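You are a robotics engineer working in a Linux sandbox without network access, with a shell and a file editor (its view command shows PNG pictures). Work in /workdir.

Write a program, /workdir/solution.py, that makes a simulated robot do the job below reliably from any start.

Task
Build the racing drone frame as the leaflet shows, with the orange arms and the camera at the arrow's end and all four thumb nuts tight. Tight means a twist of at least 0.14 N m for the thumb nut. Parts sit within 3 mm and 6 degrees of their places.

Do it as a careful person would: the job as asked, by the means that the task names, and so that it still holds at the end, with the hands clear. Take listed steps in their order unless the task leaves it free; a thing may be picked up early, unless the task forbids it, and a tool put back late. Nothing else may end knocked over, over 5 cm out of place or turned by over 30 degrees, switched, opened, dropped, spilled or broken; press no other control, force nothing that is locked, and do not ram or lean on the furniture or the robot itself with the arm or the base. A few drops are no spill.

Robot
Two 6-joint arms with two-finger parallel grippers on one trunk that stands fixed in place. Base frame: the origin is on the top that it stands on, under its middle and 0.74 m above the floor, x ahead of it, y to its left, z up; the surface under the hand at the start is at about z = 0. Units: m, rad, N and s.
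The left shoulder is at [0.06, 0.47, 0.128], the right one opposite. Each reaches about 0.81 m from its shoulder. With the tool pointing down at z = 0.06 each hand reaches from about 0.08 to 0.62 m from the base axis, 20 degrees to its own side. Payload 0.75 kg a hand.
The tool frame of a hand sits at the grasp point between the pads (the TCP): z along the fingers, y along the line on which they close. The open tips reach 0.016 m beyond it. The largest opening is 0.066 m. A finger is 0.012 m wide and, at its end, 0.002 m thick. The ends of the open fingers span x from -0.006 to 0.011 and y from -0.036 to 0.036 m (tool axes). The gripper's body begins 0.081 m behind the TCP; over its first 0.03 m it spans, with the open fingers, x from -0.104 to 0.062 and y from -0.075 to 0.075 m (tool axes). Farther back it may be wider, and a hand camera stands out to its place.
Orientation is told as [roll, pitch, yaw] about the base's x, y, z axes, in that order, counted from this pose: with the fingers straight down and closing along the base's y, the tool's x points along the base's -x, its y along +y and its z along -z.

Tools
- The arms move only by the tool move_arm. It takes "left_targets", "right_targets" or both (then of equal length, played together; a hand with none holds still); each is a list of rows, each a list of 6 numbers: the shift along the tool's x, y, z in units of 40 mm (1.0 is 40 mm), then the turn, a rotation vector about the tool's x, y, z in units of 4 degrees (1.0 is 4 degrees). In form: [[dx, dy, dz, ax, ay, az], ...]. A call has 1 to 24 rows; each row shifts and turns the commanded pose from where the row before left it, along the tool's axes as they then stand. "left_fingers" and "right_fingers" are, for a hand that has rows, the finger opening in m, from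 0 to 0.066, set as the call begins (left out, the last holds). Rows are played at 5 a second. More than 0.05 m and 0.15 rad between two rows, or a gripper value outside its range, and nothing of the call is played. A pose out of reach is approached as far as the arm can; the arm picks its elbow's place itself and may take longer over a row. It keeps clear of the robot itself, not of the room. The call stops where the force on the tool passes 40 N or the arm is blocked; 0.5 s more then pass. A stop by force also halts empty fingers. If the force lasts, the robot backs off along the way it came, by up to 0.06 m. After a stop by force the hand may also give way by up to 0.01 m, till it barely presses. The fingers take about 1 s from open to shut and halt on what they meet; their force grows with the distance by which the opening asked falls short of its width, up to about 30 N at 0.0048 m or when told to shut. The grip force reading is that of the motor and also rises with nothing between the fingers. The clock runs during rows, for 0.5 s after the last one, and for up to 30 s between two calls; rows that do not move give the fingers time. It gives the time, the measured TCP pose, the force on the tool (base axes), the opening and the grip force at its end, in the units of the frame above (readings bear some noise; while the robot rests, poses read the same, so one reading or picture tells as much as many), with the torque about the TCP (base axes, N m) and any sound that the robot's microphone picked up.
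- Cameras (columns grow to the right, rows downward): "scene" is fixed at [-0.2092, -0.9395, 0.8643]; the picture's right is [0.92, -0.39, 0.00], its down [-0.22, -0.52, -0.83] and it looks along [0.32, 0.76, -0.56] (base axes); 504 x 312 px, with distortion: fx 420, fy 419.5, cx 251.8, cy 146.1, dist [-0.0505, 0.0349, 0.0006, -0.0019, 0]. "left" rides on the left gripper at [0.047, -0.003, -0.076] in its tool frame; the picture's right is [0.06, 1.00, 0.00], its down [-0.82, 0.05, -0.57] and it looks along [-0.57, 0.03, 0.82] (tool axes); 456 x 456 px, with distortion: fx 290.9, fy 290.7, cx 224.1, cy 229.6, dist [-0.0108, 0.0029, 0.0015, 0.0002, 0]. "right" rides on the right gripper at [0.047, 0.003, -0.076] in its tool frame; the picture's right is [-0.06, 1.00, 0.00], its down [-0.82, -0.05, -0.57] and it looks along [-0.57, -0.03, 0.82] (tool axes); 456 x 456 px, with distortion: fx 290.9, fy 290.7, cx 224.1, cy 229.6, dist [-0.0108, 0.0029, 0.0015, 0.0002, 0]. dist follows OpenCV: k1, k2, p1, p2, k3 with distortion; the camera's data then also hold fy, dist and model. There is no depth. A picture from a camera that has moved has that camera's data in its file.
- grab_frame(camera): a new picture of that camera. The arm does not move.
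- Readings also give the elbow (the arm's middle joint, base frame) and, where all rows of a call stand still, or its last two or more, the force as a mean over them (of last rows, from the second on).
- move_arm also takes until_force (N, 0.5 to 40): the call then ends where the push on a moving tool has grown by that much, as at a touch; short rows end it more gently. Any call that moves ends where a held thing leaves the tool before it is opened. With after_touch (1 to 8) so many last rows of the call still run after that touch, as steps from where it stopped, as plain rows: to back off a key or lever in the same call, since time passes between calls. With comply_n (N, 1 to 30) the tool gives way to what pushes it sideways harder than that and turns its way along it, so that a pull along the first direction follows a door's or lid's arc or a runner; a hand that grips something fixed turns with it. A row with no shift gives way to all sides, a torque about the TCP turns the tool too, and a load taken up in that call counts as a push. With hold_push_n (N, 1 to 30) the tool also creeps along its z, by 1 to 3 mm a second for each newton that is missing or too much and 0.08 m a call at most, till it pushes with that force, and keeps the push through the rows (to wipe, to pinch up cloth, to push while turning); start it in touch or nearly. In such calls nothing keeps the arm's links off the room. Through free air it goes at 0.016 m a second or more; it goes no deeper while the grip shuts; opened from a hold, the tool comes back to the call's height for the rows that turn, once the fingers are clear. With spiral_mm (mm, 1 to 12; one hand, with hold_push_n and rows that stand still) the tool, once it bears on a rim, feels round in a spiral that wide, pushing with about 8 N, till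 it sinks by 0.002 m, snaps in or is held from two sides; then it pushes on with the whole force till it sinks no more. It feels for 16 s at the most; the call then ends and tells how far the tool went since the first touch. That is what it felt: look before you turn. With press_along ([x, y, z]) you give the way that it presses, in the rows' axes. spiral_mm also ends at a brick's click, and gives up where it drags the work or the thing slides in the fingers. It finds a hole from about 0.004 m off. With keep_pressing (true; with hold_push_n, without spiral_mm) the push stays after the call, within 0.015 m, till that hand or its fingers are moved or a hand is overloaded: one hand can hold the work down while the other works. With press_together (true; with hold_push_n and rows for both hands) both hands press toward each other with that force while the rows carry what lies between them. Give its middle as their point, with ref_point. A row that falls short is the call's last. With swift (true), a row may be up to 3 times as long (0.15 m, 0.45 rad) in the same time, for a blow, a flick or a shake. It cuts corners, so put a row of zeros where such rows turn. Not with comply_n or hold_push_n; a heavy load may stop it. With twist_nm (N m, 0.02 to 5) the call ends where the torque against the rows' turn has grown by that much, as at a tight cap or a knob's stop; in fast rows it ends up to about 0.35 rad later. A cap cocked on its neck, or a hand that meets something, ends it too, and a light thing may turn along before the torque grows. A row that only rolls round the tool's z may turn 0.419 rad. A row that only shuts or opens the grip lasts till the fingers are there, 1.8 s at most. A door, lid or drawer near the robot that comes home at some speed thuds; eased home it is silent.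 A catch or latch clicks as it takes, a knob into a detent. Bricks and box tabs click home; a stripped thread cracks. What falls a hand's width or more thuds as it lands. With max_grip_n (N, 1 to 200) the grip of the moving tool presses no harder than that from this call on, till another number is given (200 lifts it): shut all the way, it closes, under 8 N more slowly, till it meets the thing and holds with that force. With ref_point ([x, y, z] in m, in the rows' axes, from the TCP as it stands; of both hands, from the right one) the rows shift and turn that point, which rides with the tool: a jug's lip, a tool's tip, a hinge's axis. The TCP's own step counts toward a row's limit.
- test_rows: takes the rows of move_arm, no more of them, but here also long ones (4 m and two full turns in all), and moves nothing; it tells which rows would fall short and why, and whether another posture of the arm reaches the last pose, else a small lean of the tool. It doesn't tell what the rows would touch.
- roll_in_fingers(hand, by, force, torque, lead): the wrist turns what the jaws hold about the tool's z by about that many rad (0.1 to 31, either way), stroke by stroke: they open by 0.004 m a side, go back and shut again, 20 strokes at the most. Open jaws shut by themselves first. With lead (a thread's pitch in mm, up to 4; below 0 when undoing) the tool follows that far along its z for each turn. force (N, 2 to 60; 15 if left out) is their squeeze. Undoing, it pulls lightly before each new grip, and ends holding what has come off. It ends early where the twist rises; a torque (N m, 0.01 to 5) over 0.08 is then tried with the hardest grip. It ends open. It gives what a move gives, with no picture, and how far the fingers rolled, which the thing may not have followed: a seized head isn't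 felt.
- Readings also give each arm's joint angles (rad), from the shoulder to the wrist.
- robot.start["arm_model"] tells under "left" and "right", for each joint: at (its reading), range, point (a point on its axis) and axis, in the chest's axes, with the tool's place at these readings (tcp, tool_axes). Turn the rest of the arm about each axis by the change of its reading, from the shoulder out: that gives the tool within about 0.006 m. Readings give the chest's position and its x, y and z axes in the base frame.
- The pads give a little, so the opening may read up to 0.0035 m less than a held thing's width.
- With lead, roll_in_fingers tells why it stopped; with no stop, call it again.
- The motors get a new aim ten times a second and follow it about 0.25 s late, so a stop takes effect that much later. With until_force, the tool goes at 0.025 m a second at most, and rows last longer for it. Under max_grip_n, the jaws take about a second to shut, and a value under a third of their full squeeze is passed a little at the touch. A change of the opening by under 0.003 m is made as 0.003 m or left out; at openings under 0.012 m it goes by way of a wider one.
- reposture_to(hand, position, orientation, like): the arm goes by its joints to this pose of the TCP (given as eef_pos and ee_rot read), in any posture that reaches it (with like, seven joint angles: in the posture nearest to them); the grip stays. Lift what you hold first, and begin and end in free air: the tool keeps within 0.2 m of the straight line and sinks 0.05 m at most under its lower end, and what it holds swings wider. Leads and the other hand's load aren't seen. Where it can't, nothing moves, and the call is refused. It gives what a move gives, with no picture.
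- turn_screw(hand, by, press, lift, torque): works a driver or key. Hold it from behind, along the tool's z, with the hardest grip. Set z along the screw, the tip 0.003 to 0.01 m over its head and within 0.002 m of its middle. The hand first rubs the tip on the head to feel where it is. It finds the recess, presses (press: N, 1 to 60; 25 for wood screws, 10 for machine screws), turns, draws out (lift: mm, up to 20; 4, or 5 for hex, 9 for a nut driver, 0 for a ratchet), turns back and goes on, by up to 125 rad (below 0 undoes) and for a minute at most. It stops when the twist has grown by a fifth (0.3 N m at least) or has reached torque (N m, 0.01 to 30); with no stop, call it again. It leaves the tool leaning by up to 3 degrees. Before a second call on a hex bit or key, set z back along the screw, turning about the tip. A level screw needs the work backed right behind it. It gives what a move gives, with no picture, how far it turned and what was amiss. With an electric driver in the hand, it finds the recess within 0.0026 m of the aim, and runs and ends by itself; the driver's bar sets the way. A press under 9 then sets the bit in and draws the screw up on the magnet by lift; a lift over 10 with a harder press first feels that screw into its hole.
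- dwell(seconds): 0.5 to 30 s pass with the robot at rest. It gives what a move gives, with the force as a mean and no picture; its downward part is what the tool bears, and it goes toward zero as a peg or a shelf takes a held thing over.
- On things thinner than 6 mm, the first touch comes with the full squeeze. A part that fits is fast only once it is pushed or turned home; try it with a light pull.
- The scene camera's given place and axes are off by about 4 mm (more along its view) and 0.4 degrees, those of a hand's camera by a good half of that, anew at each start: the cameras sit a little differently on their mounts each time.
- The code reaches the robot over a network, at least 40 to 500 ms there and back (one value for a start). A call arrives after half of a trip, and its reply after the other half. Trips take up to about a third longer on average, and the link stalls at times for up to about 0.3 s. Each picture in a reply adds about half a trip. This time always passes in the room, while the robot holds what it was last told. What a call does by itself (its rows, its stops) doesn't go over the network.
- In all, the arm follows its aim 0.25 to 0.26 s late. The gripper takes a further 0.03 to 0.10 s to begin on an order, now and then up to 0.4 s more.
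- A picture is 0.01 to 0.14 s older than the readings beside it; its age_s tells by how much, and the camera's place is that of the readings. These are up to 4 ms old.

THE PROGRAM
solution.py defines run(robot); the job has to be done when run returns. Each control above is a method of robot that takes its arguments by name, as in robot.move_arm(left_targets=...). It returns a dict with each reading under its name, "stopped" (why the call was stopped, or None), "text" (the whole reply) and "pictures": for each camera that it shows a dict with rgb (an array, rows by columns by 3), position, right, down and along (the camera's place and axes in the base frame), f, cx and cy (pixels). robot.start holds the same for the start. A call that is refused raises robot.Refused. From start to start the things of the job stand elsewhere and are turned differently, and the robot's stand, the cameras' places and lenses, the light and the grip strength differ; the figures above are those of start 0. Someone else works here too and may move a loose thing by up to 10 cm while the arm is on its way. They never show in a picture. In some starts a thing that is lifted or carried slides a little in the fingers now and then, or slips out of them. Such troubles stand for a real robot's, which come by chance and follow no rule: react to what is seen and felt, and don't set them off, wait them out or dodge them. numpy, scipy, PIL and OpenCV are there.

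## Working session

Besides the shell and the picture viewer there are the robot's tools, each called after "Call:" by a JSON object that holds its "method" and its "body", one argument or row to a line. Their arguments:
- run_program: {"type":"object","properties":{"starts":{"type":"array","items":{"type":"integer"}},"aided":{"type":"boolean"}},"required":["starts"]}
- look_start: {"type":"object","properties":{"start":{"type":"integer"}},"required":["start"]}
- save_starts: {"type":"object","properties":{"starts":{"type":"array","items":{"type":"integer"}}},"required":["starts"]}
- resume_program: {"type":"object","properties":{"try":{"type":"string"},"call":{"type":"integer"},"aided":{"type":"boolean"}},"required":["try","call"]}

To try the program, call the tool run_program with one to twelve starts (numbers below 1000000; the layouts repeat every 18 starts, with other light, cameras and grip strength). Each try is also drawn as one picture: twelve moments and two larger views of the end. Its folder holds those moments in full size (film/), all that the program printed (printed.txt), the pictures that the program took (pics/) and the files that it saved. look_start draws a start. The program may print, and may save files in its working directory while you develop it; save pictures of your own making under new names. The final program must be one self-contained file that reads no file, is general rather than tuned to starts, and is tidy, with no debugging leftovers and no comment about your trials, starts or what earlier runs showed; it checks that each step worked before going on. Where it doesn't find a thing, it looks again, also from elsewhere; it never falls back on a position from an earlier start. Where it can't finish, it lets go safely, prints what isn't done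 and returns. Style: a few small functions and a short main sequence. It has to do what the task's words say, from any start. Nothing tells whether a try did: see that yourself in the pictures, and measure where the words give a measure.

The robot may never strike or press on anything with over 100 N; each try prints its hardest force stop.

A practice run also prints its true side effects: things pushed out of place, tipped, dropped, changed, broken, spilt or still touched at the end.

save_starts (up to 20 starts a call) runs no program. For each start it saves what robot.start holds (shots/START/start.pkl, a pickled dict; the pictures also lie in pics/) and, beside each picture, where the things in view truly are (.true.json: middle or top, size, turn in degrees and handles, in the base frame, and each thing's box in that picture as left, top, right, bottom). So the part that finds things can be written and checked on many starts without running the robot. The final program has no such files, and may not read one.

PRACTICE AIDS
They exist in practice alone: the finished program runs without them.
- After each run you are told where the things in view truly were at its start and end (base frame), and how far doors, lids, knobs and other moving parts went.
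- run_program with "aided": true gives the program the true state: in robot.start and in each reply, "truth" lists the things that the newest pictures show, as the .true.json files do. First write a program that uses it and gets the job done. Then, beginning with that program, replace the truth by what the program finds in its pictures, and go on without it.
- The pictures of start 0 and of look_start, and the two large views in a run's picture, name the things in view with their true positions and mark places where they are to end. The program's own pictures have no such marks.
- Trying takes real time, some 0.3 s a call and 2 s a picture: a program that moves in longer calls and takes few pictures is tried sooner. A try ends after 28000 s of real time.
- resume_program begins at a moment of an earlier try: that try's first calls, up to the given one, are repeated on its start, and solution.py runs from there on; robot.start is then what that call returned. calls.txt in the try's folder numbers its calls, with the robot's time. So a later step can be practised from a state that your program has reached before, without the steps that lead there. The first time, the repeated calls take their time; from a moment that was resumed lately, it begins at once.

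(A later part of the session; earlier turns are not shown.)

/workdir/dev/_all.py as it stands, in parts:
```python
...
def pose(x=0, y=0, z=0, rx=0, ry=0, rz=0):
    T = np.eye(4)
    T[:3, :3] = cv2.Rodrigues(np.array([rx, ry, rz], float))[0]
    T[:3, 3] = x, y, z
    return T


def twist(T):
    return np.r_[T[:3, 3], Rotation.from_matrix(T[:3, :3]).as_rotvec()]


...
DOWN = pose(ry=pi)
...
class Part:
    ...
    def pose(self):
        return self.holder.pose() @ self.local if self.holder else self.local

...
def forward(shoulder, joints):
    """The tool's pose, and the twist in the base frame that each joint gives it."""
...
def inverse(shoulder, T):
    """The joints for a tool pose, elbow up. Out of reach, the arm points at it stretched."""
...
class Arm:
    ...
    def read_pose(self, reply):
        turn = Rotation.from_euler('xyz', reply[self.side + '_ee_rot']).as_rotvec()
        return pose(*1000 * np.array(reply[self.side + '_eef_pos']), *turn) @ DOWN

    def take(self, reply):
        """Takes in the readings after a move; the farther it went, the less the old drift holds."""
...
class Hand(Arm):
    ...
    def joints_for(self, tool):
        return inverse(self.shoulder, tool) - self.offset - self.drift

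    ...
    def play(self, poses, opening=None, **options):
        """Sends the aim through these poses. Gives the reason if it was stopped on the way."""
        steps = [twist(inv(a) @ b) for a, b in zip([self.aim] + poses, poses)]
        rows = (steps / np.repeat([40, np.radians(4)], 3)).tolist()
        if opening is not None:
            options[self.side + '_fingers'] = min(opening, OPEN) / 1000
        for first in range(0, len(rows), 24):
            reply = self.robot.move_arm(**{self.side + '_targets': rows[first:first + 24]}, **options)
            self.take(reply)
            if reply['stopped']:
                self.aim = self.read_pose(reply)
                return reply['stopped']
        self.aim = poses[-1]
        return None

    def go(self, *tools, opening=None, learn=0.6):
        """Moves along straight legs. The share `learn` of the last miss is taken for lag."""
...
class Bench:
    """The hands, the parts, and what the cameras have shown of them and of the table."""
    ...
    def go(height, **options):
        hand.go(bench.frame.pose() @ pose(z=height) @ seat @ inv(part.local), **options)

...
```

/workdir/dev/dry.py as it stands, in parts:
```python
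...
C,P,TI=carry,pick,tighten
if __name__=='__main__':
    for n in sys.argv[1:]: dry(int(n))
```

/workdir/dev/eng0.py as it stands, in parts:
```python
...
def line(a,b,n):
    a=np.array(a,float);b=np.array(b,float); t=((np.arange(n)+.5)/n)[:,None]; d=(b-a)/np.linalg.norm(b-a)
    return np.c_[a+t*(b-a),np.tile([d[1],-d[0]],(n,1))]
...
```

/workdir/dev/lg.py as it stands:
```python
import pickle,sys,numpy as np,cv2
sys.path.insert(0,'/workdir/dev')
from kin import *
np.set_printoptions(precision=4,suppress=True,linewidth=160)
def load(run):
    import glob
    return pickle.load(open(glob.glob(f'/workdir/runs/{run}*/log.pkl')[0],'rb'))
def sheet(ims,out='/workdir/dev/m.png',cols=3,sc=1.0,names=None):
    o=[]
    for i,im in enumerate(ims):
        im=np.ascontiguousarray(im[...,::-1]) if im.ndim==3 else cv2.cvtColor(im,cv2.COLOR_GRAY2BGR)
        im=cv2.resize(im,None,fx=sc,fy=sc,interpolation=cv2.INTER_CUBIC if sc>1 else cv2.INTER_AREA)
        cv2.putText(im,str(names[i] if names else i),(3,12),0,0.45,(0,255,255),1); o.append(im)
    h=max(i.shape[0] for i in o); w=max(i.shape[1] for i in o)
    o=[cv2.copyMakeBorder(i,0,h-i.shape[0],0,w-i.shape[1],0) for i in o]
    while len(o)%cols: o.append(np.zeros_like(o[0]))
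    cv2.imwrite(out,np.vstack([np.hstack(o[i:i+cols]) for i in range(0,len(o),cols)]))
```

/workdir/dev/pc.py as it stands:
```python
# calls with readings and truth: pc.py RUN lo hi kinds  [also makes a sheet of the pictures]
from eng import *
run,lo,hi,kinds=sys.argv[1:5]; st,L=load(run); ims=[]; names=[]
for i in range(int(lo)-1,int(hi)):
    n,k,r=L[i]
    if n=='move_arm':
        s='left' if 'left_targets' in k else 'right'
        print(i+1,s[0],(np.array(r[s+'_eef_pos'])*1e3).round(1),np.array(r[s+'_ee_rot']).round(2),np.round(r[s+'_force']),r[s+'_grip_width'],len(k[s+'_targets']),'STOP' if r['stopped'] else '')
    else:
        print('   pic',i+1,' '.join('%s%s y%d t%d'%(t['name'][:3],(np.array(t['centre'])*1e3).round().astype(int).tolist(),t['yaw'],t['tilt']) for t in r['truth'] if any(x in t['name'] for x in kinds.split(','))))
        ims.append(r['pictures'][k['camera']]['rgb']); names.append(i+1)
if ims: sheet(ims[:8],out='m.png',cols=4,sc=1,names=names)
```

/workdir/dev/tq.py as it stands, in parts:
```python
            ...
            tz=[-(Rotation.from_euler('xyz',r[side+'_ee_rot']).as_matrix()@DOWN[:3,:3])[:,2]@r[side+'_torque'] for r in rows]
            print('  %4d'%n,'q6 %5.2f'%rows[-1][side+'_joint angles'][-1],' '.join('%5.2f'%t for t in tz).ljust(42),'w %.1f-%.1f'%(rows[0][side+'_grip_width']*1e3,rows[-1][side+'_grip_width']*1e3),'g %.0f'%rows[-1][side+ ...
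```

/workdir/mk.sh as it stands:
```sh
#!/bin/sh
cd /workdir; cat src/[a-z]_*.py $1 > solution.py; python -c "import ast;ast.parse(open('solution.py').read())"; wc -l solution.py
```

View /workdir/dev/m2.png

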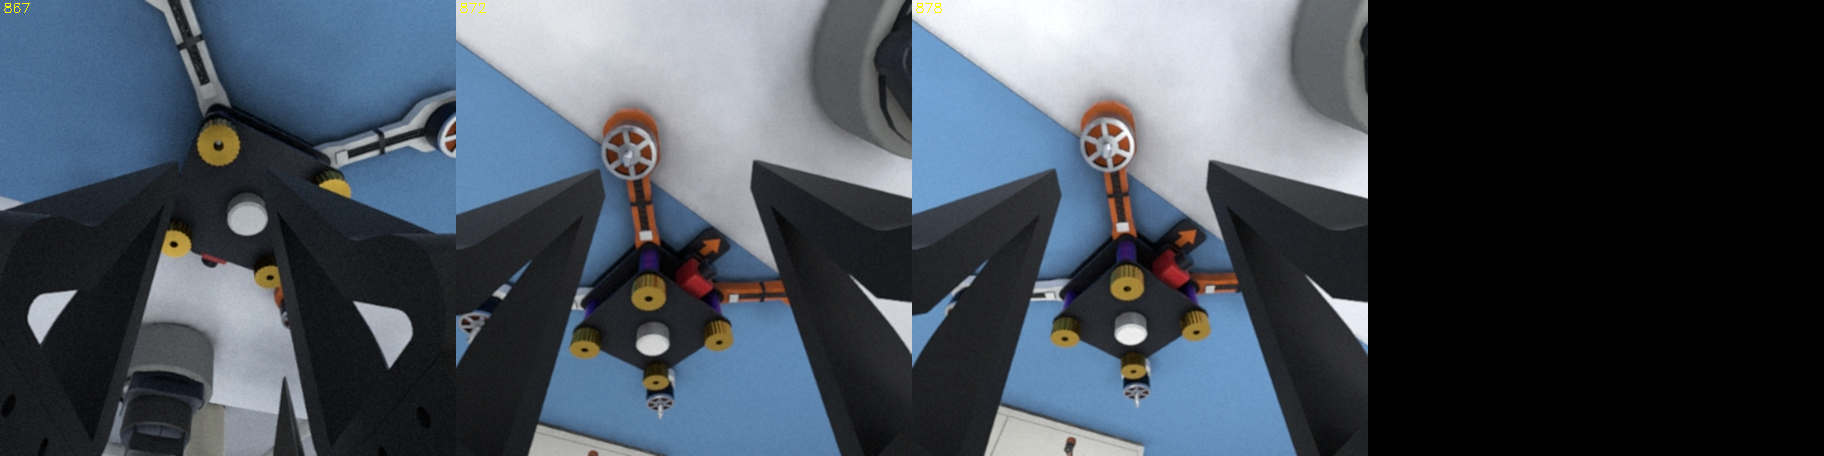

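View /workdir/dev/m.png

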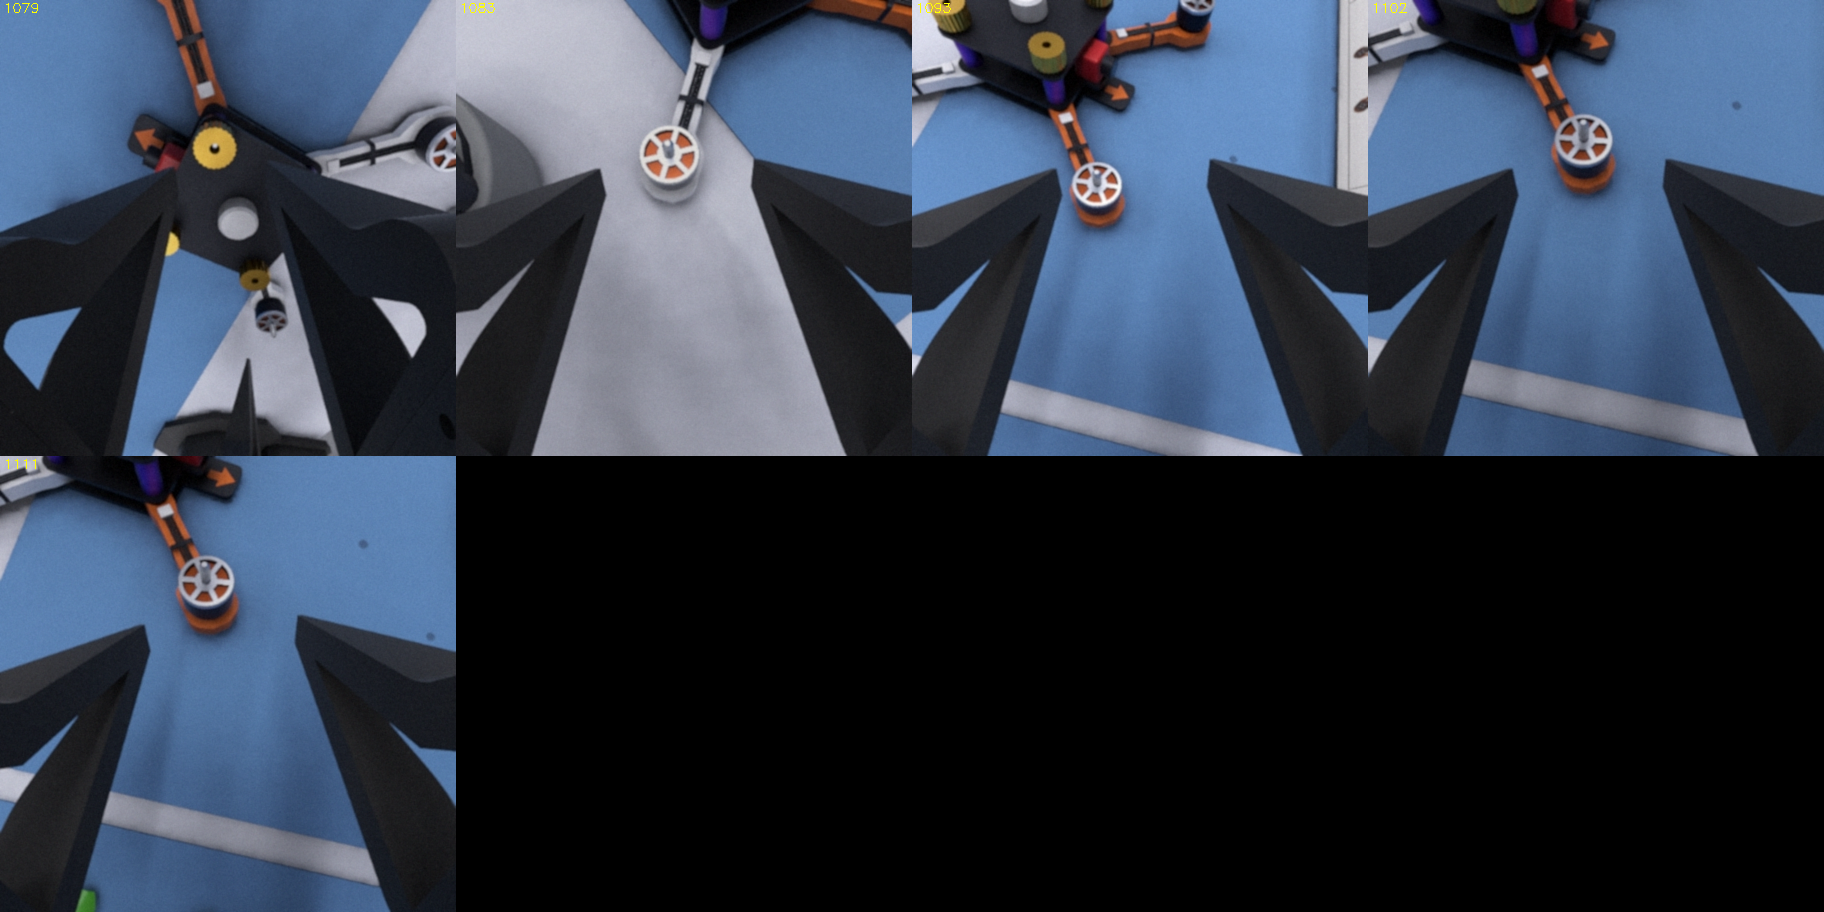

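```bash
cd /workdir/dev; cat > lagv.py <<'E'
# commanded minus measured joints: lagv.py RUN side lo hi
from eng import *
import re
def aims(run):
    st,L=load(run); b=Bench(type('F',(),dict(start=st))()); H={h.side:h for h in b.hands}; A={s:h.aim for s,h in H.items()}
    for i,(n,k,r) in enumerate(L):
        if n!='move_arm': continue
        s='left' if 'left_targets' in k else 'right'; h=H[s]
        for row in np.array(k[s+'_targets'])*np.repeat([40,np.radians(4)],3): A[s]=A[s]@pose(*row)
        if r['stopped']: A[s]=h.read_pose(r)
        yield i+1,s,h,A[s],h.read_pose(r),k,r
if __name__=='__main__':
    run,side,lo,hi=sys.argv[1:]
    for i,s,h,A,M,k,r in aims(run):
        if s==side and int(lo)<=i<=int(hi):
            d=inverse(h.shoulder,A)-inverse(h.shoulder,M); q=np.array(r[s+'_joint angles'])
            print(i,len(k[s+'_targets']),(A-M)[:3,3].round(),(d*1e3).round(),q.round(2),r['text'].split('\n')[0][:130])
E
python lagv.py 022_start121 right 1040 1104 | cut -c1-260 | awk 'NR<4 || NR>22'
```

```text
1040 1 [ 1.  1. 31.] [ -4. -42. -38.   4.  59.  -0.] [ 1.18  0.49  0.    1.43  0.03  1.23 -0.66] time: 1288.3
1041 1 [ 1.  1. 31.] [ -3. -42. -38.   3.  59.   5.] [ 1.18  0.49  0.    1.43  0.03  1.23 -0.53] time: 1289.0
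1042 1 [ 1.  1. 30.] [ -4. -42. -37.   4.  59.  -3.] [ 1.18  0.49  0.    1.43  0.03  1.23 -0.52] time: 1290.0
1064 1 [ 2.  2. 28.] [ -5. -34. -43.   4.  57.  -8.] [ 1.18  0.49  0.    1.43  0.03  1.24 -0.91] time: 1308.2
1065 2 [ 2.  2. 28.] [ -5. -33. -44.   4.  60. -15.] [ 1.18  0.49  0.    1.43  0.03  1.24 -1.43] time: 1309.3
1067 1 [ 1. -2. 15.] [ -8. -15. -27.   9.  52. -12.] [ 1.18  0.48  0.    1.43  0.03  1.23 -1.43] time: 1310.8
1068 1 [ 1. -2. 14.] [ -8. -12. -30.   8.  56. -12.] [ 1.18  0.48  0.    1.44  0.04  1.22 -1.43] time: 1311.6
1069 1 [ 2. -3. 15.] [ -7. -12. -30.   2.  57.  -9.] [ 1.18  0.49  0.    1.44  0.04  1.22 -1.44] time: 1312.6
1070 1 [ 2. -2. 15.] [ -8. -12. -31.   7.  57.   9.] [ 1.18  0.49  0.    1.44  0.04  1.22 -1.32] time: 1313.4
1071 1 [ 2. -3. 15.] [ -7. -12. -31.   3.  59.  12.] [ 1.18  0.49  0.    1.44  0.04  1.22 -1.2 ] time: 1314.1
1072 1 [ 1. -2. 15.] [ -7. -13. -30.   6.  57.  -4.] [ 1.18  0.49  0.    1.44  0.04  1.22 -1.05] time: 1314.9
1073 1 [ 1. -2. 15.] [ -6. -13. -31.   3.  58.  20.] [ 1.18  0.49  0.    1.44  0.04  1.22 -0.94] time: 1315.6
1074 1 [ 1. -2. 15.] [ -7. -12. -32.   7.  59.  19.] [ 1.18  0.49  0.    1.44  0.04  1.22 -0.81] time: 1316.4
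1075 1 [ 2. -2. 15.] [ -6. -13. -31.   3.  58.  -9.] [ 1.18  0.49  0.    1.44  0.04  1.22 -0.79] time: 1317.3
1076 2 [ 3.  2. 35.] [ -7. -31. -69.   5.  73.  -9.] [ 1.18  0.42  0.    1.37  0.04  1.35 -0.78] time: 1318.4
1082 23 [ 1. -5. 13.] [ -14.  -50.  -13.  130.   21. -159.] [ 1.71 -0.02  0.    2.33 -1.04  0.56 -1.52] time: 1335.5
1084 2 [ 3.  1. 16.] [ -24.  -48.  -18.  148.   -9. -175.] [ 1.65  0.15  0.    2.28 -1.29  0.47 -1.31] time: 1336.8
1085 1 [ 2. -5. 13.] [ -15.  -50.   -5.  164.    2. -188.] [ 1.62  0.16  0.    2.29 -1.33  0.43 -1.28] time: 1337.7
1086 1 [-1. -2. 25.] [  -7.  -80.   -6.  176.    3. -199.] [ 1.62  0.16  0.    2.3  -1.32  0.41 -1.29] time: 1338.6
1087 1 [-1. -1. 25.] [  -9.  -79.   -9.  186.    3. -208.] [ 1.63  0.15  0.    2.3  -1.32  0.41 -1.3 ] time: 1339.3
1088 1 [ 0. -2. 21.] [ -13.  -69.  -10.  189.    3. -213.] [ 1.63  0.15  0.    2.3  -1.3   0.4  -1.31] time: 1340.1
1089 1 [ 1. -2. 21.] [ -13.  -69.  -11.  199.    8. -217.] [ 1.63  0.15  0.    2.3  -1.31  0.4  -1.31] time: 1341.1
1090 2 [ 1. -3. 24.] [ -10.  -78.  -17.  161.   33. -179.] [ 1.7  -0.03  0.    2.36 -1.09  0.46 -1.49] time: 1342.0
1091 24 [ 6.  2. 17.] [-20.  17. -76.   8.  76.   5.] [ 1.09 -0.21  0.    1.91  0.3   1.07 -0.38] time: 1347.8
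1092 23 [ 2. -1.  9.] [ -4. -16. -26. -55.  20.  76.] [0.57 0.16 0.   2.13 1.28 0.9  0.93] time: 1353.0
1094 2 [ 3.  1. 15.] [ -2. -30. -29. -80.  11.  97.] [0.7  0.32 0.   2.08 1.42 0.78 0.86] time: 1354.3
1095 1 [-2. -2.  8.] [  2. -25. -16. -91.  10.  99.] [0.71 0.34 0.   2.08 1.43 0.77 0.86] time: 1355.0
1096 1 [-5. -4.  4.] [   5.  -24.   -9. -104.    7.   95.] [0.71 0.34 0.   2.08 1.43 0.77 0.89] time: 1355.9
1097 1 [-7. -6.  1.] [   6.  -21.   -5. -115.    8.   92.] [0.71 0.34 0.   2.08 1.42 0.76 0.9 ] time: 1356.7
1098 1 [-10.  -8.  -3.] [   6.  -17.   -3. -128.   14.   82.] [0.71 0.33 0.   2.08 1.41 0.76 0.94] time: 1357.4
1099 1 [-10.  -8.  -3.] [   6.  -16.   -2. -125.   14.   77.] [0.71 0.33 0.   2.08 1.41 0.76 0.94] time: 1358.8
1100 2 [ 4.  1. 27.] [  -2.  -50.  -86. -208.   35.  198.] [0.62 0.21 0.   2.21 1.52 0.83 0.79] time: 1359.8
1101 4 [ 5.  3. 13.] [   9.   -6.  -94. -174.   50.  168.] [0.58 0.17 0.   2.19 1.27 0.86 0.98] time: 1361.2
1103 2 [ 4.  3. 13.] [   5.  -16.  -83. -201.   35.  183.] [0.7  0.32 0.   2.12 1.42 0.78 0.9 ] time: 1362.6
1104 1 [ 2.  2. 13.] [   7.  -20.  -77. -206.   31.  193.] [0.71 0.34 0.   2.09 1.43 0.77 0.9 ] time: 1363.4
```

```bash
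cd /workdir/dev; export OMP_NUM_THREADS=1 OPENBLAS_NUM_THREADS=1; python -c "import matplotlib; print(matplotlib.__version__)"; cat > lagp.py <<'E'
from lagv import *
rows=[]
for run in sys.argv[1:]:
  D={'left':[],'right':[]}
  for i,s,h,A,M,k,r in aims(run):
    e=twist(pose(*-M[:3,3])@A@inv(M)@pose(*M[:3,3])); D[s].append((i,*(A-M)[:3,3],*e[3:]*300,bool(r['stopped'])))
  for s in D:
    im=np.full((220,1300,3),255,np.uint8); d=np.array(D[s],float)
    for y in (-20,0,20): cv2.line(im,(0,110-3*y),(1300,110-3*y),(200,200,200))
    for x in range(0,1300,100): cv2.line(im,(x,0),(x,220),(220,220,220))
    for row in d:
        for c,col in ((1,(255,0,0)),(2,(0,160,0)),(3,(0,0,255)),(4,(255,160,0)),(5,(160,0,160)),(6,(0,0,0))): cv2.circle(im,(int(row[0]),int(110-3*row[c])),1,col,-1)
        if row[7]: cv2.line(im,(int(row[0]),200),(int(row[0]),220),(0,0,0))
    rows.append(im)
sheet(rows,out='m.png',cols=1)
E
python lagp.py 022_start121 022_start110
```

```text
Traceback (most recent call last):
  File "<string>", line 1, in <module>
    import matplotlib; print(matplotlib.__version__)
    ^^^^^^^^^^^^^^^^^
ModuleNotFoundError: No module named 'matplotlib'
```

View /workdir/dev/m.png

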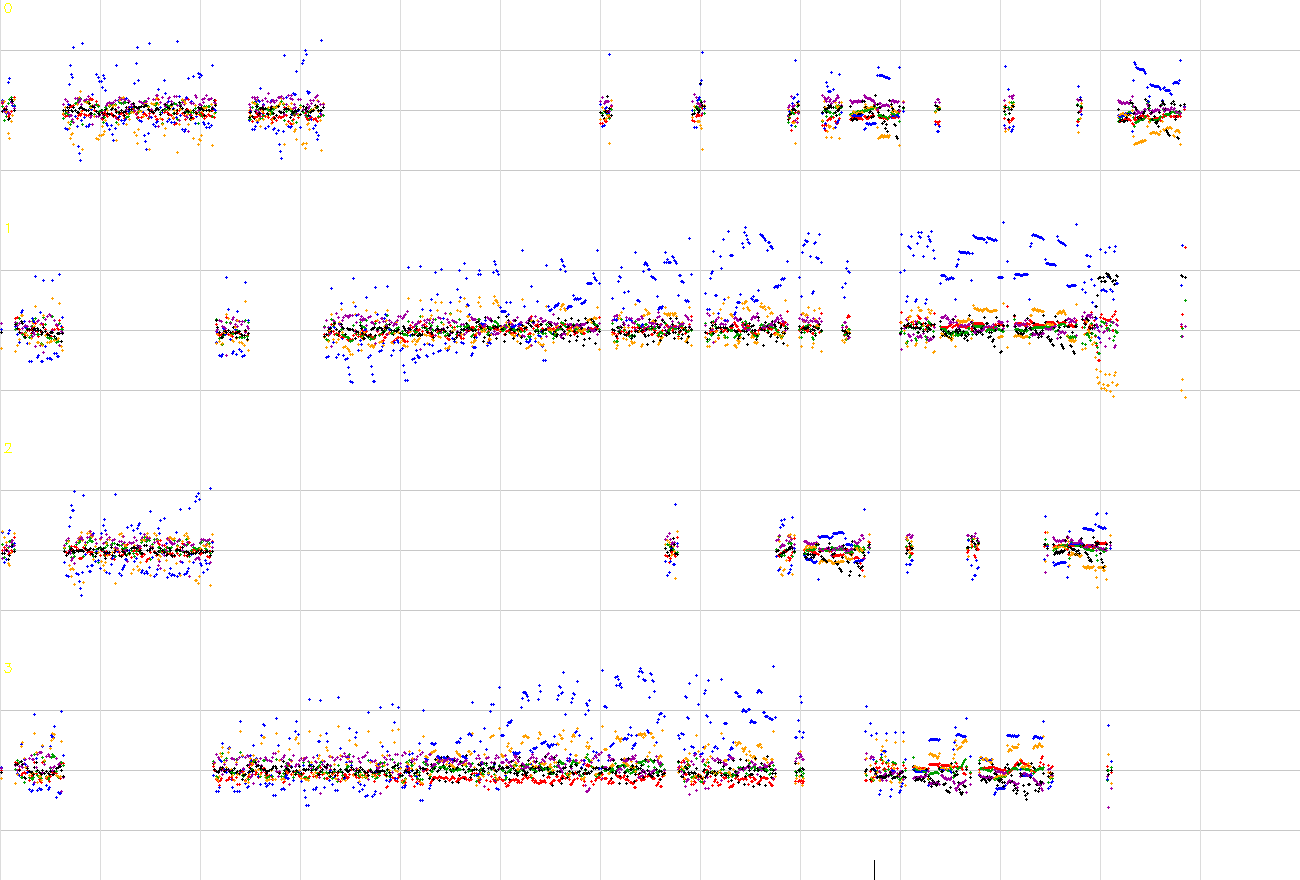

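```bash
cd /workdir/dev; export OMP_NUM_THREADS=1 OPENBLAS_NUM_THREADS=1; cat > t16.py <<'E'
from lagv import *
n=0
for i,s,h,A,M,k,r in aims('022_start121'):
    if s=='right' and 520<=i<=575:
        rows=np.array(k['right_targets'])
        print(i,len(rows),'dz %.1f roll %.2f'%(rows[:,2].sum()*40,rows[:,5].sum()*np.radians(4)),k.get('right_fingers'),'tw' if 'twist_nm' in k else '','Mz %.1f A-M %.1f'%(M[2,3],(A-M)[2,3]),'Fz',r['right_force'][2],[l for l in r['text'].split('\n') if not re.match(r'(time|left_|right_|chest)',l)])
E
python t16.py | cut -c1-200
```

```text
520 12 dz 0.6 roll 4.88 None tw Mz 63.5 A-M 1.8 Fz 7.6 ["right joints allow a turn about the tool's z of: [0.524, -5.411]"]
521 1 dz 0.0 roll 0.00 0.0304  Mz 63.6 A-M 1.7 Fz -0.4 ["right joints allow a turn about the tool's z of: [0.524, -5.411]"]
522 2 dz -67.6 roll -0.01 None  Mz 106.4 A-M 26.6 Fz -5.6 ["right joints allow a turn about the tool's z of: [0.524, -5.411]"]
524 8 dz 27.1 roll 0.31 0.066  Mz 93.9 A-M 7.8 Fz 0.0 ["right joints allow a turn about the tool's z of: [0.698, -5.236]"]
526 2 dz 53.8 roll -0.00 0.0304  Mz 51.8 A-M -3.9 Fz 4.1 ["right joints allow a turn about the tool's z of: [0.698, -5.236]"]
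528 1 dz 25.9 roll 0.00 None  Mz 26.2 A-M -4.2 Fz 4.9 ["right joints allow a turn about the tool's z of: [0.698, -5.236]"]
529 1 dz 6.1 roll -0.01 None  Mz 19.7 A-M -3.8 Fz 5.0 ["right joints allow a turn about the tool's z of: [0.698, -5.236]"]
530 1 dz 0.0 roll -0.00 0.0  Mz 18.9 A-M -3.0 Fz 6.2 ["right joints allow a turn about the tool's z of: [0.698, -5.236]"]
531 1 dz -41.3 roll -0.00 None  Mz 42.5 A-M 14.4 Fz -7.1 ["right joints allow a turn about the tool's z of: [0.698, -5.236]"]
533 9 dz -45.8 roll -0.70 None  Mz 102.3 A-M 2.3 Fz -1.9 ["right joints allow a turn about the tool's z of: [1.047, -5.061]"]
535 1 dz 28.7 roll 0.02 None  Mz 79.8 A-M -3.9 Fz 4.3 ["right joints allow a turn about the tool's z of: [1.047, -5.061]"]
537 1 dz -7.3 roll -0.02 None  Mz 73.5 A-M 9.6 Fz 1.1 ["right joints allow a turn about the tool's z of: [1.047, -5.061]"]
538 1 dz 13.4 roll 0.01 None  Mz 71.7 A-M -2.0 Fz 2.7 ["right joints allow a turn about the tool's z of: [1.047, -5.061]"]
540 1 dz 0.6 roll 0.00 None  Mz 71.3 A-M -2.1 Fz 2.4 ["right joints allow a turn about the tool's z of: [1.047, -5.061]"]
541 1 dz -1.3 roll -0.01 None  Mz 71.0 A-M -0.5 Fz 1.7 ["right joints allow a turn about the tool's z of: [1.047, -5.061]"]
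542 1 dz 10.1 roll 0.01 None  Mz 65.9 A-M -5.6 Fz 10.1 ["right joints allow a turn about the tool's z of: [1.047, -5.061]"]
543 1 dz 4.6 roll 0.00 None  Mz 65.8 A-M -10.0 Fz 19.5 ["right joints allow a turn about the tool's z of: [1.047, -5.061]"]
545 1 dz 0.0 roll -0.00 0.0304  Mz 65.8 A-M -10.0 Fz 1.2 ["right joints allow a turn about the tool's z of: [1.047, -5.061]"]
546 2 dz -70.6 roll -0.00 None  Mz 104.9 A-M 21.4 Fz -5.7 ["right joints allow a turn about the tool's z of: [1.047, -5.061]"]
548 24 dz 12.2 roll -3.16 0.0304  Mz 106.4 A-M 7.7 Fz -3.8 ["right joints allow a turn about the tool's z of: [4.189, -1.92]"]
549 12 dz 0.4 roll -1.50 0.0304  Mz 107.2 A-M 6.5 Fz 2.3 ["right joints allow a turn about the tool's z of: [5.585, -0.349]"]
550 1 dz -0.0 roll 0.00 0.0304  Mz 107.1 A-M 6.6 Fz 2.6 ["right joints allow a turn about the tool's z of: [5.585, -0.349]"]
551 1 dz -0.0 roll -0.01 None  Mz 107.0 A-M 6.7 Fz 0.6 ["right joints allow a turn about the tool's z of: [5.585, -0.349]"]
553 1 dz 44.3 roll 0.02 None  Mz 70.6 A-M -1.2 Fz 3.9 ["right joints allow a turn about the tool's z of: [5.585, -0.349]"]
554 1 dz -4.4 roll -0.00 None  Mz 66.3 A-M 7.5 Fz 3.0 ["right joints allow a turn about the tool's z of: [5.585, -0.349]"]
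555 1 dz 0.0 roll -0.00 0.0  Mz 65.8 A-M 8.0 Fz 0.3 ["right joints allow a turn about the tool's z of: [5.585, -0.349]"]
556 13 dz 0.7 roll 5.30 None tw Mz 65.0 A-M 8.1 Fz 5.1 ["right joints allow a turn about the tool's z of: [0.349, -5.585]"]
557 1 dz 0.0 roll 0.00 0.0304  Mz 65.0 A-M 8.1 Fz 1.2 ["right joints allow a turn about the tool's z of: [0.349, -5.585]"]
558 13 dz 0.0 roll -5.30 None  Mz 64.4 A-M 8.7 Fz -1.5 ["right joints allow a turn about the tool's z of: [5.585, -0.349]"]
560 1 dz -8.4 roll -0.01 None  Mz 61.3 A-M 20.3 Fz -1.4 ["right joints allow a turn about the tool's z of: [5.585, -0.349]"]
561 1 dz -8.0 roll 0.01 None  Mz 66.1 A-M 23.5 Fz -7.3 ["right joints allow a turn about the tool's z of: [5.585, -0.349]"]
562 1 dz 0.0 roll 0.00 0.0  Mz 66.8 A-M 22.8 Fz 0.0 ["right joints allow a turn about the tool's z of: [5.585, -0.349]"]
563 13 dz 0.7 roll 5.30 None tw Mz 67.5 A-M 21.4 Fz -0.8 ["right joints allow a turn about the tool's z of: [0.349, -5.585]"]
564 1 dz -0.0 roll -0.00 0.0304  Mz 67.6 A-M 21.3 Fz -2.1 ["right joints allow a turn about the tool's z of: [0.349, -5.585]"]
565 13 dz -0.0 roll -5.30 None  Mz 69.3 A-M 19.6 Fz -1.5 ["right joints allow a turn about the tool's z of: [5.585, -0.349]"]
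567 1 dz 15.7 roll -0.00 None  Mz 65.8 A-M 7.3 Fz 2.3 ["right joints allow a turn about the tool's z of: [5.585, -0.349]"]
568 1 dz 0.0 roll 0.00 0.0  Mz 65.3 A-M 7.8 Fz 1.1 ["right joints allow a turn about the tool's z of: [5.585, -0.349]"]
569 13 dz 0.7 roll 5.30 None tw Mz 64.6 A-M 7.8 Fz 5.1 ["right joints allow a turn about the tool's z of: [0.349, -5.585]"]
570 1 dz -0.0 roll -0.00 0.0304  Mz 64.5 A-M 7.9 Fz 0.7 ["right joints allow a turn about the tool's z of: [0.349, -5.585]"]
571 13 dz -0.0 roll -5.29 None  Mz 64.5 A-M 7.9 Fz -1.7 ["right joints allow a turn about the tool's z of: [5.585, -0.349]"]
573 1 dz -5.3 roll -0.01 None  Mz 66.1 A-M 11.7 Fz -2.0 ["right joints allow a turn about the tool's z of: [5.585, -0.349]"]
574 1 dz 2.6 roll 0.01 None  Mz 64.9 A-M 10.3 Fz 1.0 ["right joints allow a turn about the tool's z of: [5.585, -0.349]"]
575 1 dz 0.0 roll -0.00 0.0  Mz 64.8 A-M 10.4 Fz 0.4 ["right joints allow a turn about the tool's z of: [5.585, -0.349]"]
```

```bash
cd /workdir/dev; export OMP_NUM_THREADS=1 OPENBLAS_NUM_THREADS=1; cat > t16.py <<'E'
from lagv import *
rows=[]
for run in ('022_start121','022_start110'):
  im=np.full((300,1300,3),255,np.uint8)
  for y in (0,20,40,60): cv2.line(im,(0,250-3*y),(1300,250-3*y),(200,200,200))
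  for x in range(0,1300,100): cv2.line(im,(x,0),(x,300),(220,220,220))
  im2=im.copy()
  for i,s,h,A,M,k,r in aims(run):
    d=(inverse(h.shoulder,A)-inverse(h.shoulder,M))*1e3
    roll=np.array(k[s+'_targets'])[:,5].sum()*np.radians(4)
    cv2.circle(im if s=='right' else im2,(i,int(250-3*d[4])),2,(255,0,0) if 'twist_nm' in k else (0,160,0) if abs(roll)>2 else (0,0,255),-1)
  rows+=[im,im2]
sheet(rows[:3],out='m.png',cols=1)
E
python t16.py | cut -c1-200
```

```text
(no output)
```

View /workdir/dev/m.png

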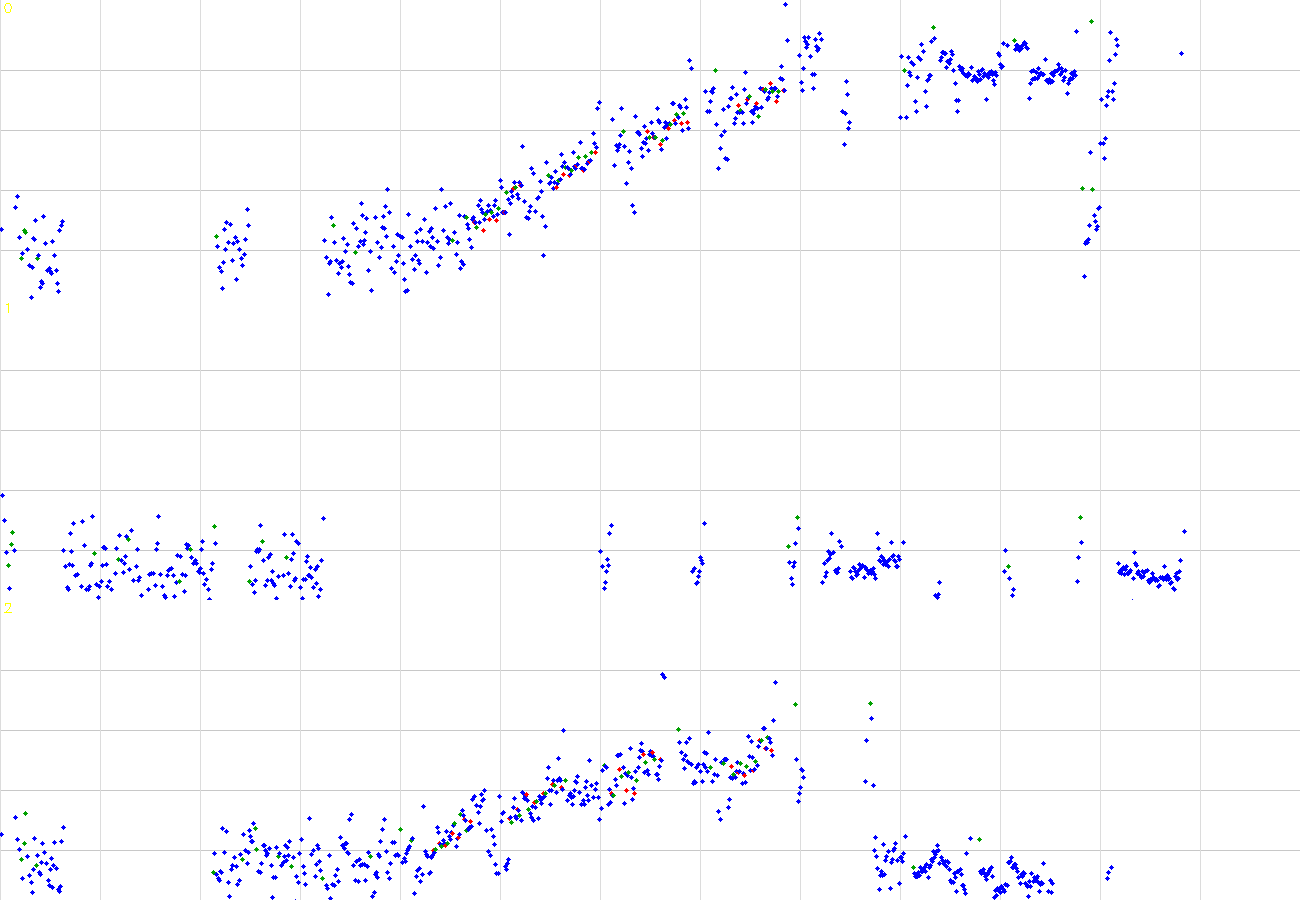

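```bash
cd /workdir; cat > dev/exp.py <<'E'

np.set_printoptions(precision=1,suppress=True,linewidth=170)
def run(robot):
    b=Bench(robot); h=b.hands[1]
    def show(t):
        M=forward(h.shoulder,h.joints)[0]; print(t,'aim z %.1f'%h.aim[2,3],(h.aim-M)[:3,3],(inverse(h.shoulder,h.aim)-h.joints)*1e3)
    T=pose(250,-100,220)@DOWN; T=T@pose(rz=-2.6-h.joints_for(T)[5])
    def home(t):
        h.go(pose(z=30)@T,learn=0); h.go(T,learn=0); show(t)
    home('start'); home('again')
    for t,opt in (('plain',{}),('twist',dict(twist_nm=0.3))):
        for _ in range(3):
            h.roll(5.2,8,**opt); h.roll(-5.2)
        show(t); home(t)
    for _ in range(6):
        h.roll(5.2,0,twist_nm=0.3); h.roll(-5.2)
    home('twist nopitch')
    A=h.aim@pose(z=-20)
    r=robot.reposture_to(hand='right',position=(A[:3,3]/1e3).tolist(),orientation=Rotation.from_matrix((A@inv(DOWN))[:3,:3]).as_euler('xyz').tolist())
    print([l for l in r['text'].split('\n') if not l.startswith(('left','chest'))][:12]); h.take(r); h.aim=A; show('repost'); home('after')
E
./mk.sh dev/exp.py
```

```text
1676 solution.py
```

Call:
{"method": "run_program", "body": {
  "starts": [110],
  "aided": true
}}

```text
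start 110: the program ran to its end; ended at 94 s after 38 calls; force stops 0; side effects: none; picture: runs/023_start110/film.png
truly, at the start (base frame, m): bottom plate middle [0.312, 0.039, 0.025], turned -80.0 degrees; motor arm middle [0.156, 0.245, 0.021], turned 79.0 degrees; motor arm middle [0.267, 0.177, 0.021], turned -70.0 degrees; motor arm middle [0.348, 0.221, 0.021], turned -85.0 degrees; motor arm middle [0.431, 0.23, 0.021], turned 85.0 degrees; camera deck middle [0.312, -0.088, 0.011], turned 81.0 degrees; top plate middle [0.169, -0.092, 0.008], turned 90.0 degrees; spacer middle [0.098, -0.088, 0.012], turned -154.0 degrees; spacer middle [0.262, -0.272, 0.012], turned -128.0 degrees; spacer middle [0.289, -0.183, 0.012], turned 26.0 degrees; spacer middle [0.403, -0.055, 0.012], turned -128.0 degrees; thumb nut middle [0.318, -0.273, 0.007], turned -83.0 degrees; thumb nut middle [0.205, -0.27, 0.007], turned -75.0 degrees; thumb nut middle [0.362, -0.185, 0.007], turned -93.0 degrees; thumb nut middle [0.474, -0.228, 0.007], turned -97.0 degrees; video antenna middle [0.43, -0.435, 0.023], turned -90.0 degrees
truly, at the end (base frame, m): bottom plate middle [0.312, 0.039, 0.025], turned -80.0 degrees; motor arm middle [0.156, 0.245, 0.021], turned 79.0 degrees; motor arm middle [0.267, 0.177, 0.021], turned -70.0 degrees; motor arm middle [0.348, 0.221, 0.021], turned -85.0 degrees; motor arm middle [0.431, 0.23, 0.021], turned 85.0 degrees; camera deck middle [0.312, -0.088, 0.011], turned 81.0 degrees; top plate middle [0.169, -0.092, 0.008], turned 90.0 degrees; spacer middle [0.098, -0.088, 0.012], turned -154.0 degrees; spacer middle [0.262, -0.272, 0.012], turned -128.0 degrees; spacer middle [0.289, -0.183, 0.012],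 turned 26.0 degrees; spacer middle [0.403, -0.055, 0.012], turned -128.0 degrees; thumb nut middle [0.318, -0.273, 0.007], turned -83.0 degrees; thumb nut middle [0.205, -0.27, 0.007], turned -75.0 degrees; thumb nut middle [0.362, -0.185, 0.007], turned -93.0 degrees; racing frame leaflet middle [0.576, 0.015, 0.133], turned -90.0 degrees; push-on propeller middle [0.253, -0.435, 0.008], turned -95.0 degrees
start aim z 224.6 [-1.1 -5.   8.4] [ -7.5 -34.4  19.6   8.8  -9.8  -3.7]
again aim z 224.6 [-1.  -3.9  8.7] [ -6.5 -27.4   8.8   9.1  -1.6  -7.9]
plain aim z 204.8 [-0.4 -1.3  5.3] [ -4.8 -16.9   5.7   8.9  -5.5 -19.8]
plain aim z 224.6 [-1.1 -4.   7.8] [ -6.6 -31.7  17.7   9.5 -11.3  -7.8]
twist aim z 204.8 [-0.8 -1.6  5.6] [ -5.1 -19.4   8.1  10.5  -6.5 -16. ]
twist aim z 224.6 [-1.5 -3.7  8.4] [ -5.6 -29.9  13.2   9.7  -6.4  -5.9]
twist nopitch aim z 224.6 [-1.6 -3.7  7.9] [ -4.9 -31.   16.4   8.8 -10.1  -3.3]
['time: 92.8', 'right_eef_pos: [0.2484, -0.1014, 0.2288]', 'right_ee_rot: [0.01, -0.019, -2.586]', 'right_force: [-3.8, -4.6, -8.4]', 'right_torque: [0.19, -0.14, -0.03]', 'right_grip_width: 0.066', 'right_grasp_force: 0.0', 'right_joint angles: [1.096, 0.204, 0.0, 1.304, 0.002, 1.655, -2.601]', 'right_elbow: [0.1139, -0.364, 0.41]']
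repost aim z 244.6 [ 0.8 -1.1 15.8] [ -3.9 -22.5 -22.    1.8  10.   -1.3]
after aim z 224.6 [-1.6 -1.9  8.5] [  2.7 -26.9   8.7  -2.8  -8.7   4.1]
```

```bash
cd /workdir/dev; export OMP_NUM_THREADS=1 OPENBLAS_NUM_THREADS=1; sed -n '/^ 69[5-9]/,/^ 76/p' ../runs/022_start114/events.txt | cut -c1-160 | head -44; python pc.py 022_start114 707 730 bottom,nut | cut -c1-200
```

```text
 696      see r bottom plate#0 0.015 moved -0.0 -0.0 0.0|0 0 0
 696      see r thumb nut#11 0.848 moved 0.0 0.0 -0.1|1 -0 2
 696 < thread_on right thumb nut#11 (-32.0 32.0 43.0|-0.00 -0.00 2.36) = False
 696 > thread_on  right thumb nut#11 (-32.0 32.0 43.0|-0.00 -0.00 2.36)
 698      see r bottom plate#0 0.062 moved -0.0 0.0 0.0|0 0 0
 698      see r thumb nut#11 0.754 moved 0.0 0.0 -0.1|0 0 1
 701      see r bottom plate#0 0.053 moved 0.0 -0.0 0.0|-0 0 0
 701      see r thumb nut#11 0.760 moved 0.0 -0.0 -0.0|1 0 1
 704      see r bottom plate#0 0.067 moved -0.0 0.0 0.0|0 0 0
 704      see r thumb nut#11 0.827 moved 0.0 -0.0 -0.0|0 -0 -1
 704 < thread_on right thumb nut#11 (-32.0 32.0 43.0|-0.00 -0.00 2.36) = False
 704 > thread_on  right thumb nut#11 (-32.0 32.0 43.0|-0.00 -0.00 2.36)
 706      see r bottom plate#0 0.075 moved -0.0 0.0 0.0|-0 -0 -0
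 706      see r thumb nut#11 0.730 moved 0.0 0.0 -0.0|-0 -0 1
 709      see r bottom plate#0 0.028 moved -0.0 -0.0 0.0|-0 -0 -0
 709      see r thumb nut#11 0.813 moved 0.0 0.0 -0.0|1 -0 2
 712      see r bottom plate#0 0.036 moved -0.0 0.0 -0.0|-0 0 -0
 712      see r thumb nut#11 0.849 moved 0.0 0.0 -0.0|1 -0 -0
 712 < thread_on right thumb nut#11 (-32.0 32.0 43.0|-0.00 -0.00 2.36) = False
 712 > thread_on  right thumb nut#11 (-32.0 32.0 43.0|-0.00 -0.00 2.36)
 714      see r bottom plate#0 0.103 moved 0.0 -0.0 0.0|0 -0 -0
 714      see r thumb nut#11 0.770 moved 0.0 0.0 -0.0|-0 0 0
 717      see r bottom plate#0 0.030 moved -0.0 0.0 -0.0|0 0 -0
 717      see r thumb nut#11 0.789 moved 0.0 0.0 -0.0|1 0 -1
 720      see r bottom plate#0 0.001 moved -0.0 0.0 0.0|0 -0 -0
 720      see r thumb nut#11 0.862 moved 0.0 0.0 -0.0|0 -0 -2
 720 < thread_on right thumb nut#11 (-32.0 32.0 43.0|-0.00 -0.00 2.36) = True
 720 > let_go  right thumb nut#11 bottom plate#0 (-32.0 32.0 47.4|-0.00 -0.00 2.36) [1.   0.6  1.   0.02 0.03 0.03]
 723      see r bottom plate#0 0.080 moved -0.0 0.0 -0.0|0 0 -0
 723      see r thumb nut#11 0.131 moved -0.0 0.0 0.0|0 -0 0
 723 ! let_go the thumb nut is not where it should be
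 723 ! mount the thumb nut is not where it should be
 723 ! fit_part the thumb nut is not where it should be
 723 > free_hands 
 726 seek left (227.2 23.9 189.7|0.00 -2.89 -0.01) lost: [] found: [[thumb nut#11 (176.0 -66.0 13.5|-0.11 0.09 0.47) 0.929]]
 726 > fit_part  thumb nut (-32.0 32.0 43.0|0.00 0.00 2.36)
 726 > park  [thumb nut#11]
 726 > pick  plan(thumb nut#11 right at (176.0 -66.0 13.5|-0.11 0.09 0.47) grasp (-10.2 0.0 15.6|0.00 2.24 0.00) goal (215.1 -145.1 9.7|0.61 1.48 -0.61))
 729      see r thumb nut#11 0.341 moved 0.0 0.0 0.0|-0 -0 0
 729 ! pick the thumb nut is not where it should be
 729 ! park the thumb nut is not where it should be
 729 ! fit_part the thumb nut is not where it should be
 729 > free_hands 
 733 seek right (168.7 -70.3 190.9|0.05 -2.85 0.00) lost: [bottom plate#0 thumb nut#11] found: []
707 r [231.4  17.6  85.3] [0.06 0.07 0.51] [ 6. 17. -0.] 0.0188 1 
708 r [231.7  18.3  84.2] [0.06 0.06 0.51] [1. 4. 4.] 0.0188 1 
   pic 709 bot[166, -28, 25] y-36 t0 thu[182, -59, 49] y-6 t0 thu[131, -22, 49] y-3 t0 thu[233, 21, 62] y-75 t1 thu[168, 30, 49] y-47 t0
710 r [231.4  18.4  78.9] [0.06 0.06 0.52] [1. 2. 4.] 0.0188 1 
711 r [231.9  19.3  73.8] [0.06 0.06 0.52] [2. 3. 5.] 0.0188 1 
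   pic 712 bot[166, -28, 25] y-36 t0 thu[182, -59, 49] y-6 t0 thu[131, -22, 49] y-3 t0 thu[233, 23, 52] y-74 t1 thu[168, 30, 49] y-47 t0
713 r [231.6  17.4  89.4] [0.05 0.07 0.52] [-0.  0. -6.] 0.0188 1 
   pic 714 bot[166, -28, 25] y-36 t0 thu[182, -59, 49] y-6 t0 thu[131, -22, 49] y-3 t0 thu[233, 21, 69] y-75 t1 thu[168, 30, 49] y-47 t0
715 r [232.2  17.8  86.3] [0.06 0.07 0.51] [ 7. 14.  2.] 0.0188 1 
716 r [231.7  18.4  83. ] [0.06 0.06 0.51] [2. 5. 4.] 0.0188 1 
   pic 717 bot[166, -28, 25] y-36 t0 thu[182, -59, 49] y-6 t0 thu[131, -22, 49] y-3 t0 thu[233, 22, 61] y-74 t1 thu[168, 30, 49] y-47 t0
718 r [231.7  19.6  79.2] [0.06 0.06 0.52] [0. 1. 4.] 0.0188 1 
719 r [231.5  19.1  71.1] [0.05 0.07 0.52] [-3. -7.  0.] 0.0188 1 
   pic 720 bot[166, -28, 25] y-36 t0 thu[182, -59, 49] y-6 t0 thu[131, -22, 49] y-3 t0 thu[233, 22, 49] y-74 t1 thu[168, 30, 49] y-47 t0
721 r [231.5  19.   70.3] [0.05 0.07 0.52] [-2. -6. -0.] 0.0308 1 
722 r [232.   18.7 110.5] [0.05 0.08 0.53] [-0. -1. -6.] 0.0308 2 
   pic 723 bot[166, -28, 25] y-36 t0 thu[182, -59, 49] y-6 t0 thu[131, -22, 49] y-3 t0 thu[233, 22, 7] y-77 t0 thu[168, 30, 49] y-47 t0
724 r [ 238.7 -461.   250.6] [ 0.09  0.01 -0.13] [-2.  2. -7.] 0.0308 17 
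725 l [225.1  16.8 194.6] [-0.05  0.25 -0.04] [-7. 15. -6.] 0.066 13 
   pic 726 bot[166, -28, 25] y-36 t0 thu[182, -59, 49] y-6 t0 thu[131, -22, 49] y-3 t0 thu[233, 22, 7] y-77 t0 thu[168, 30, 49] y-47 t0
727 l [266.9 465.7 252.2] [-0.04 -0.04 -0.03] [-4. -1. -7.] 0.066 13 
728 r [ 150.6 -105.4   82.7] [ 0.08 -0.77  0.62] [-1.  2.  4.] 0.0658 21 
   pic 729 bot[166, -28, 25] y-36 t0 thu[182, -59, 49] y-6 t0 thu[131, -22, 49] y-3 t0 thu[233, 22, 7] y-77 t0 thu[168, 30, 49] y-47 t0
730 r [ 151.1 -105.8   81. ] [ 0.07 -0.77  0.63] [-2.  1.  5.] 0.0658 1 
```

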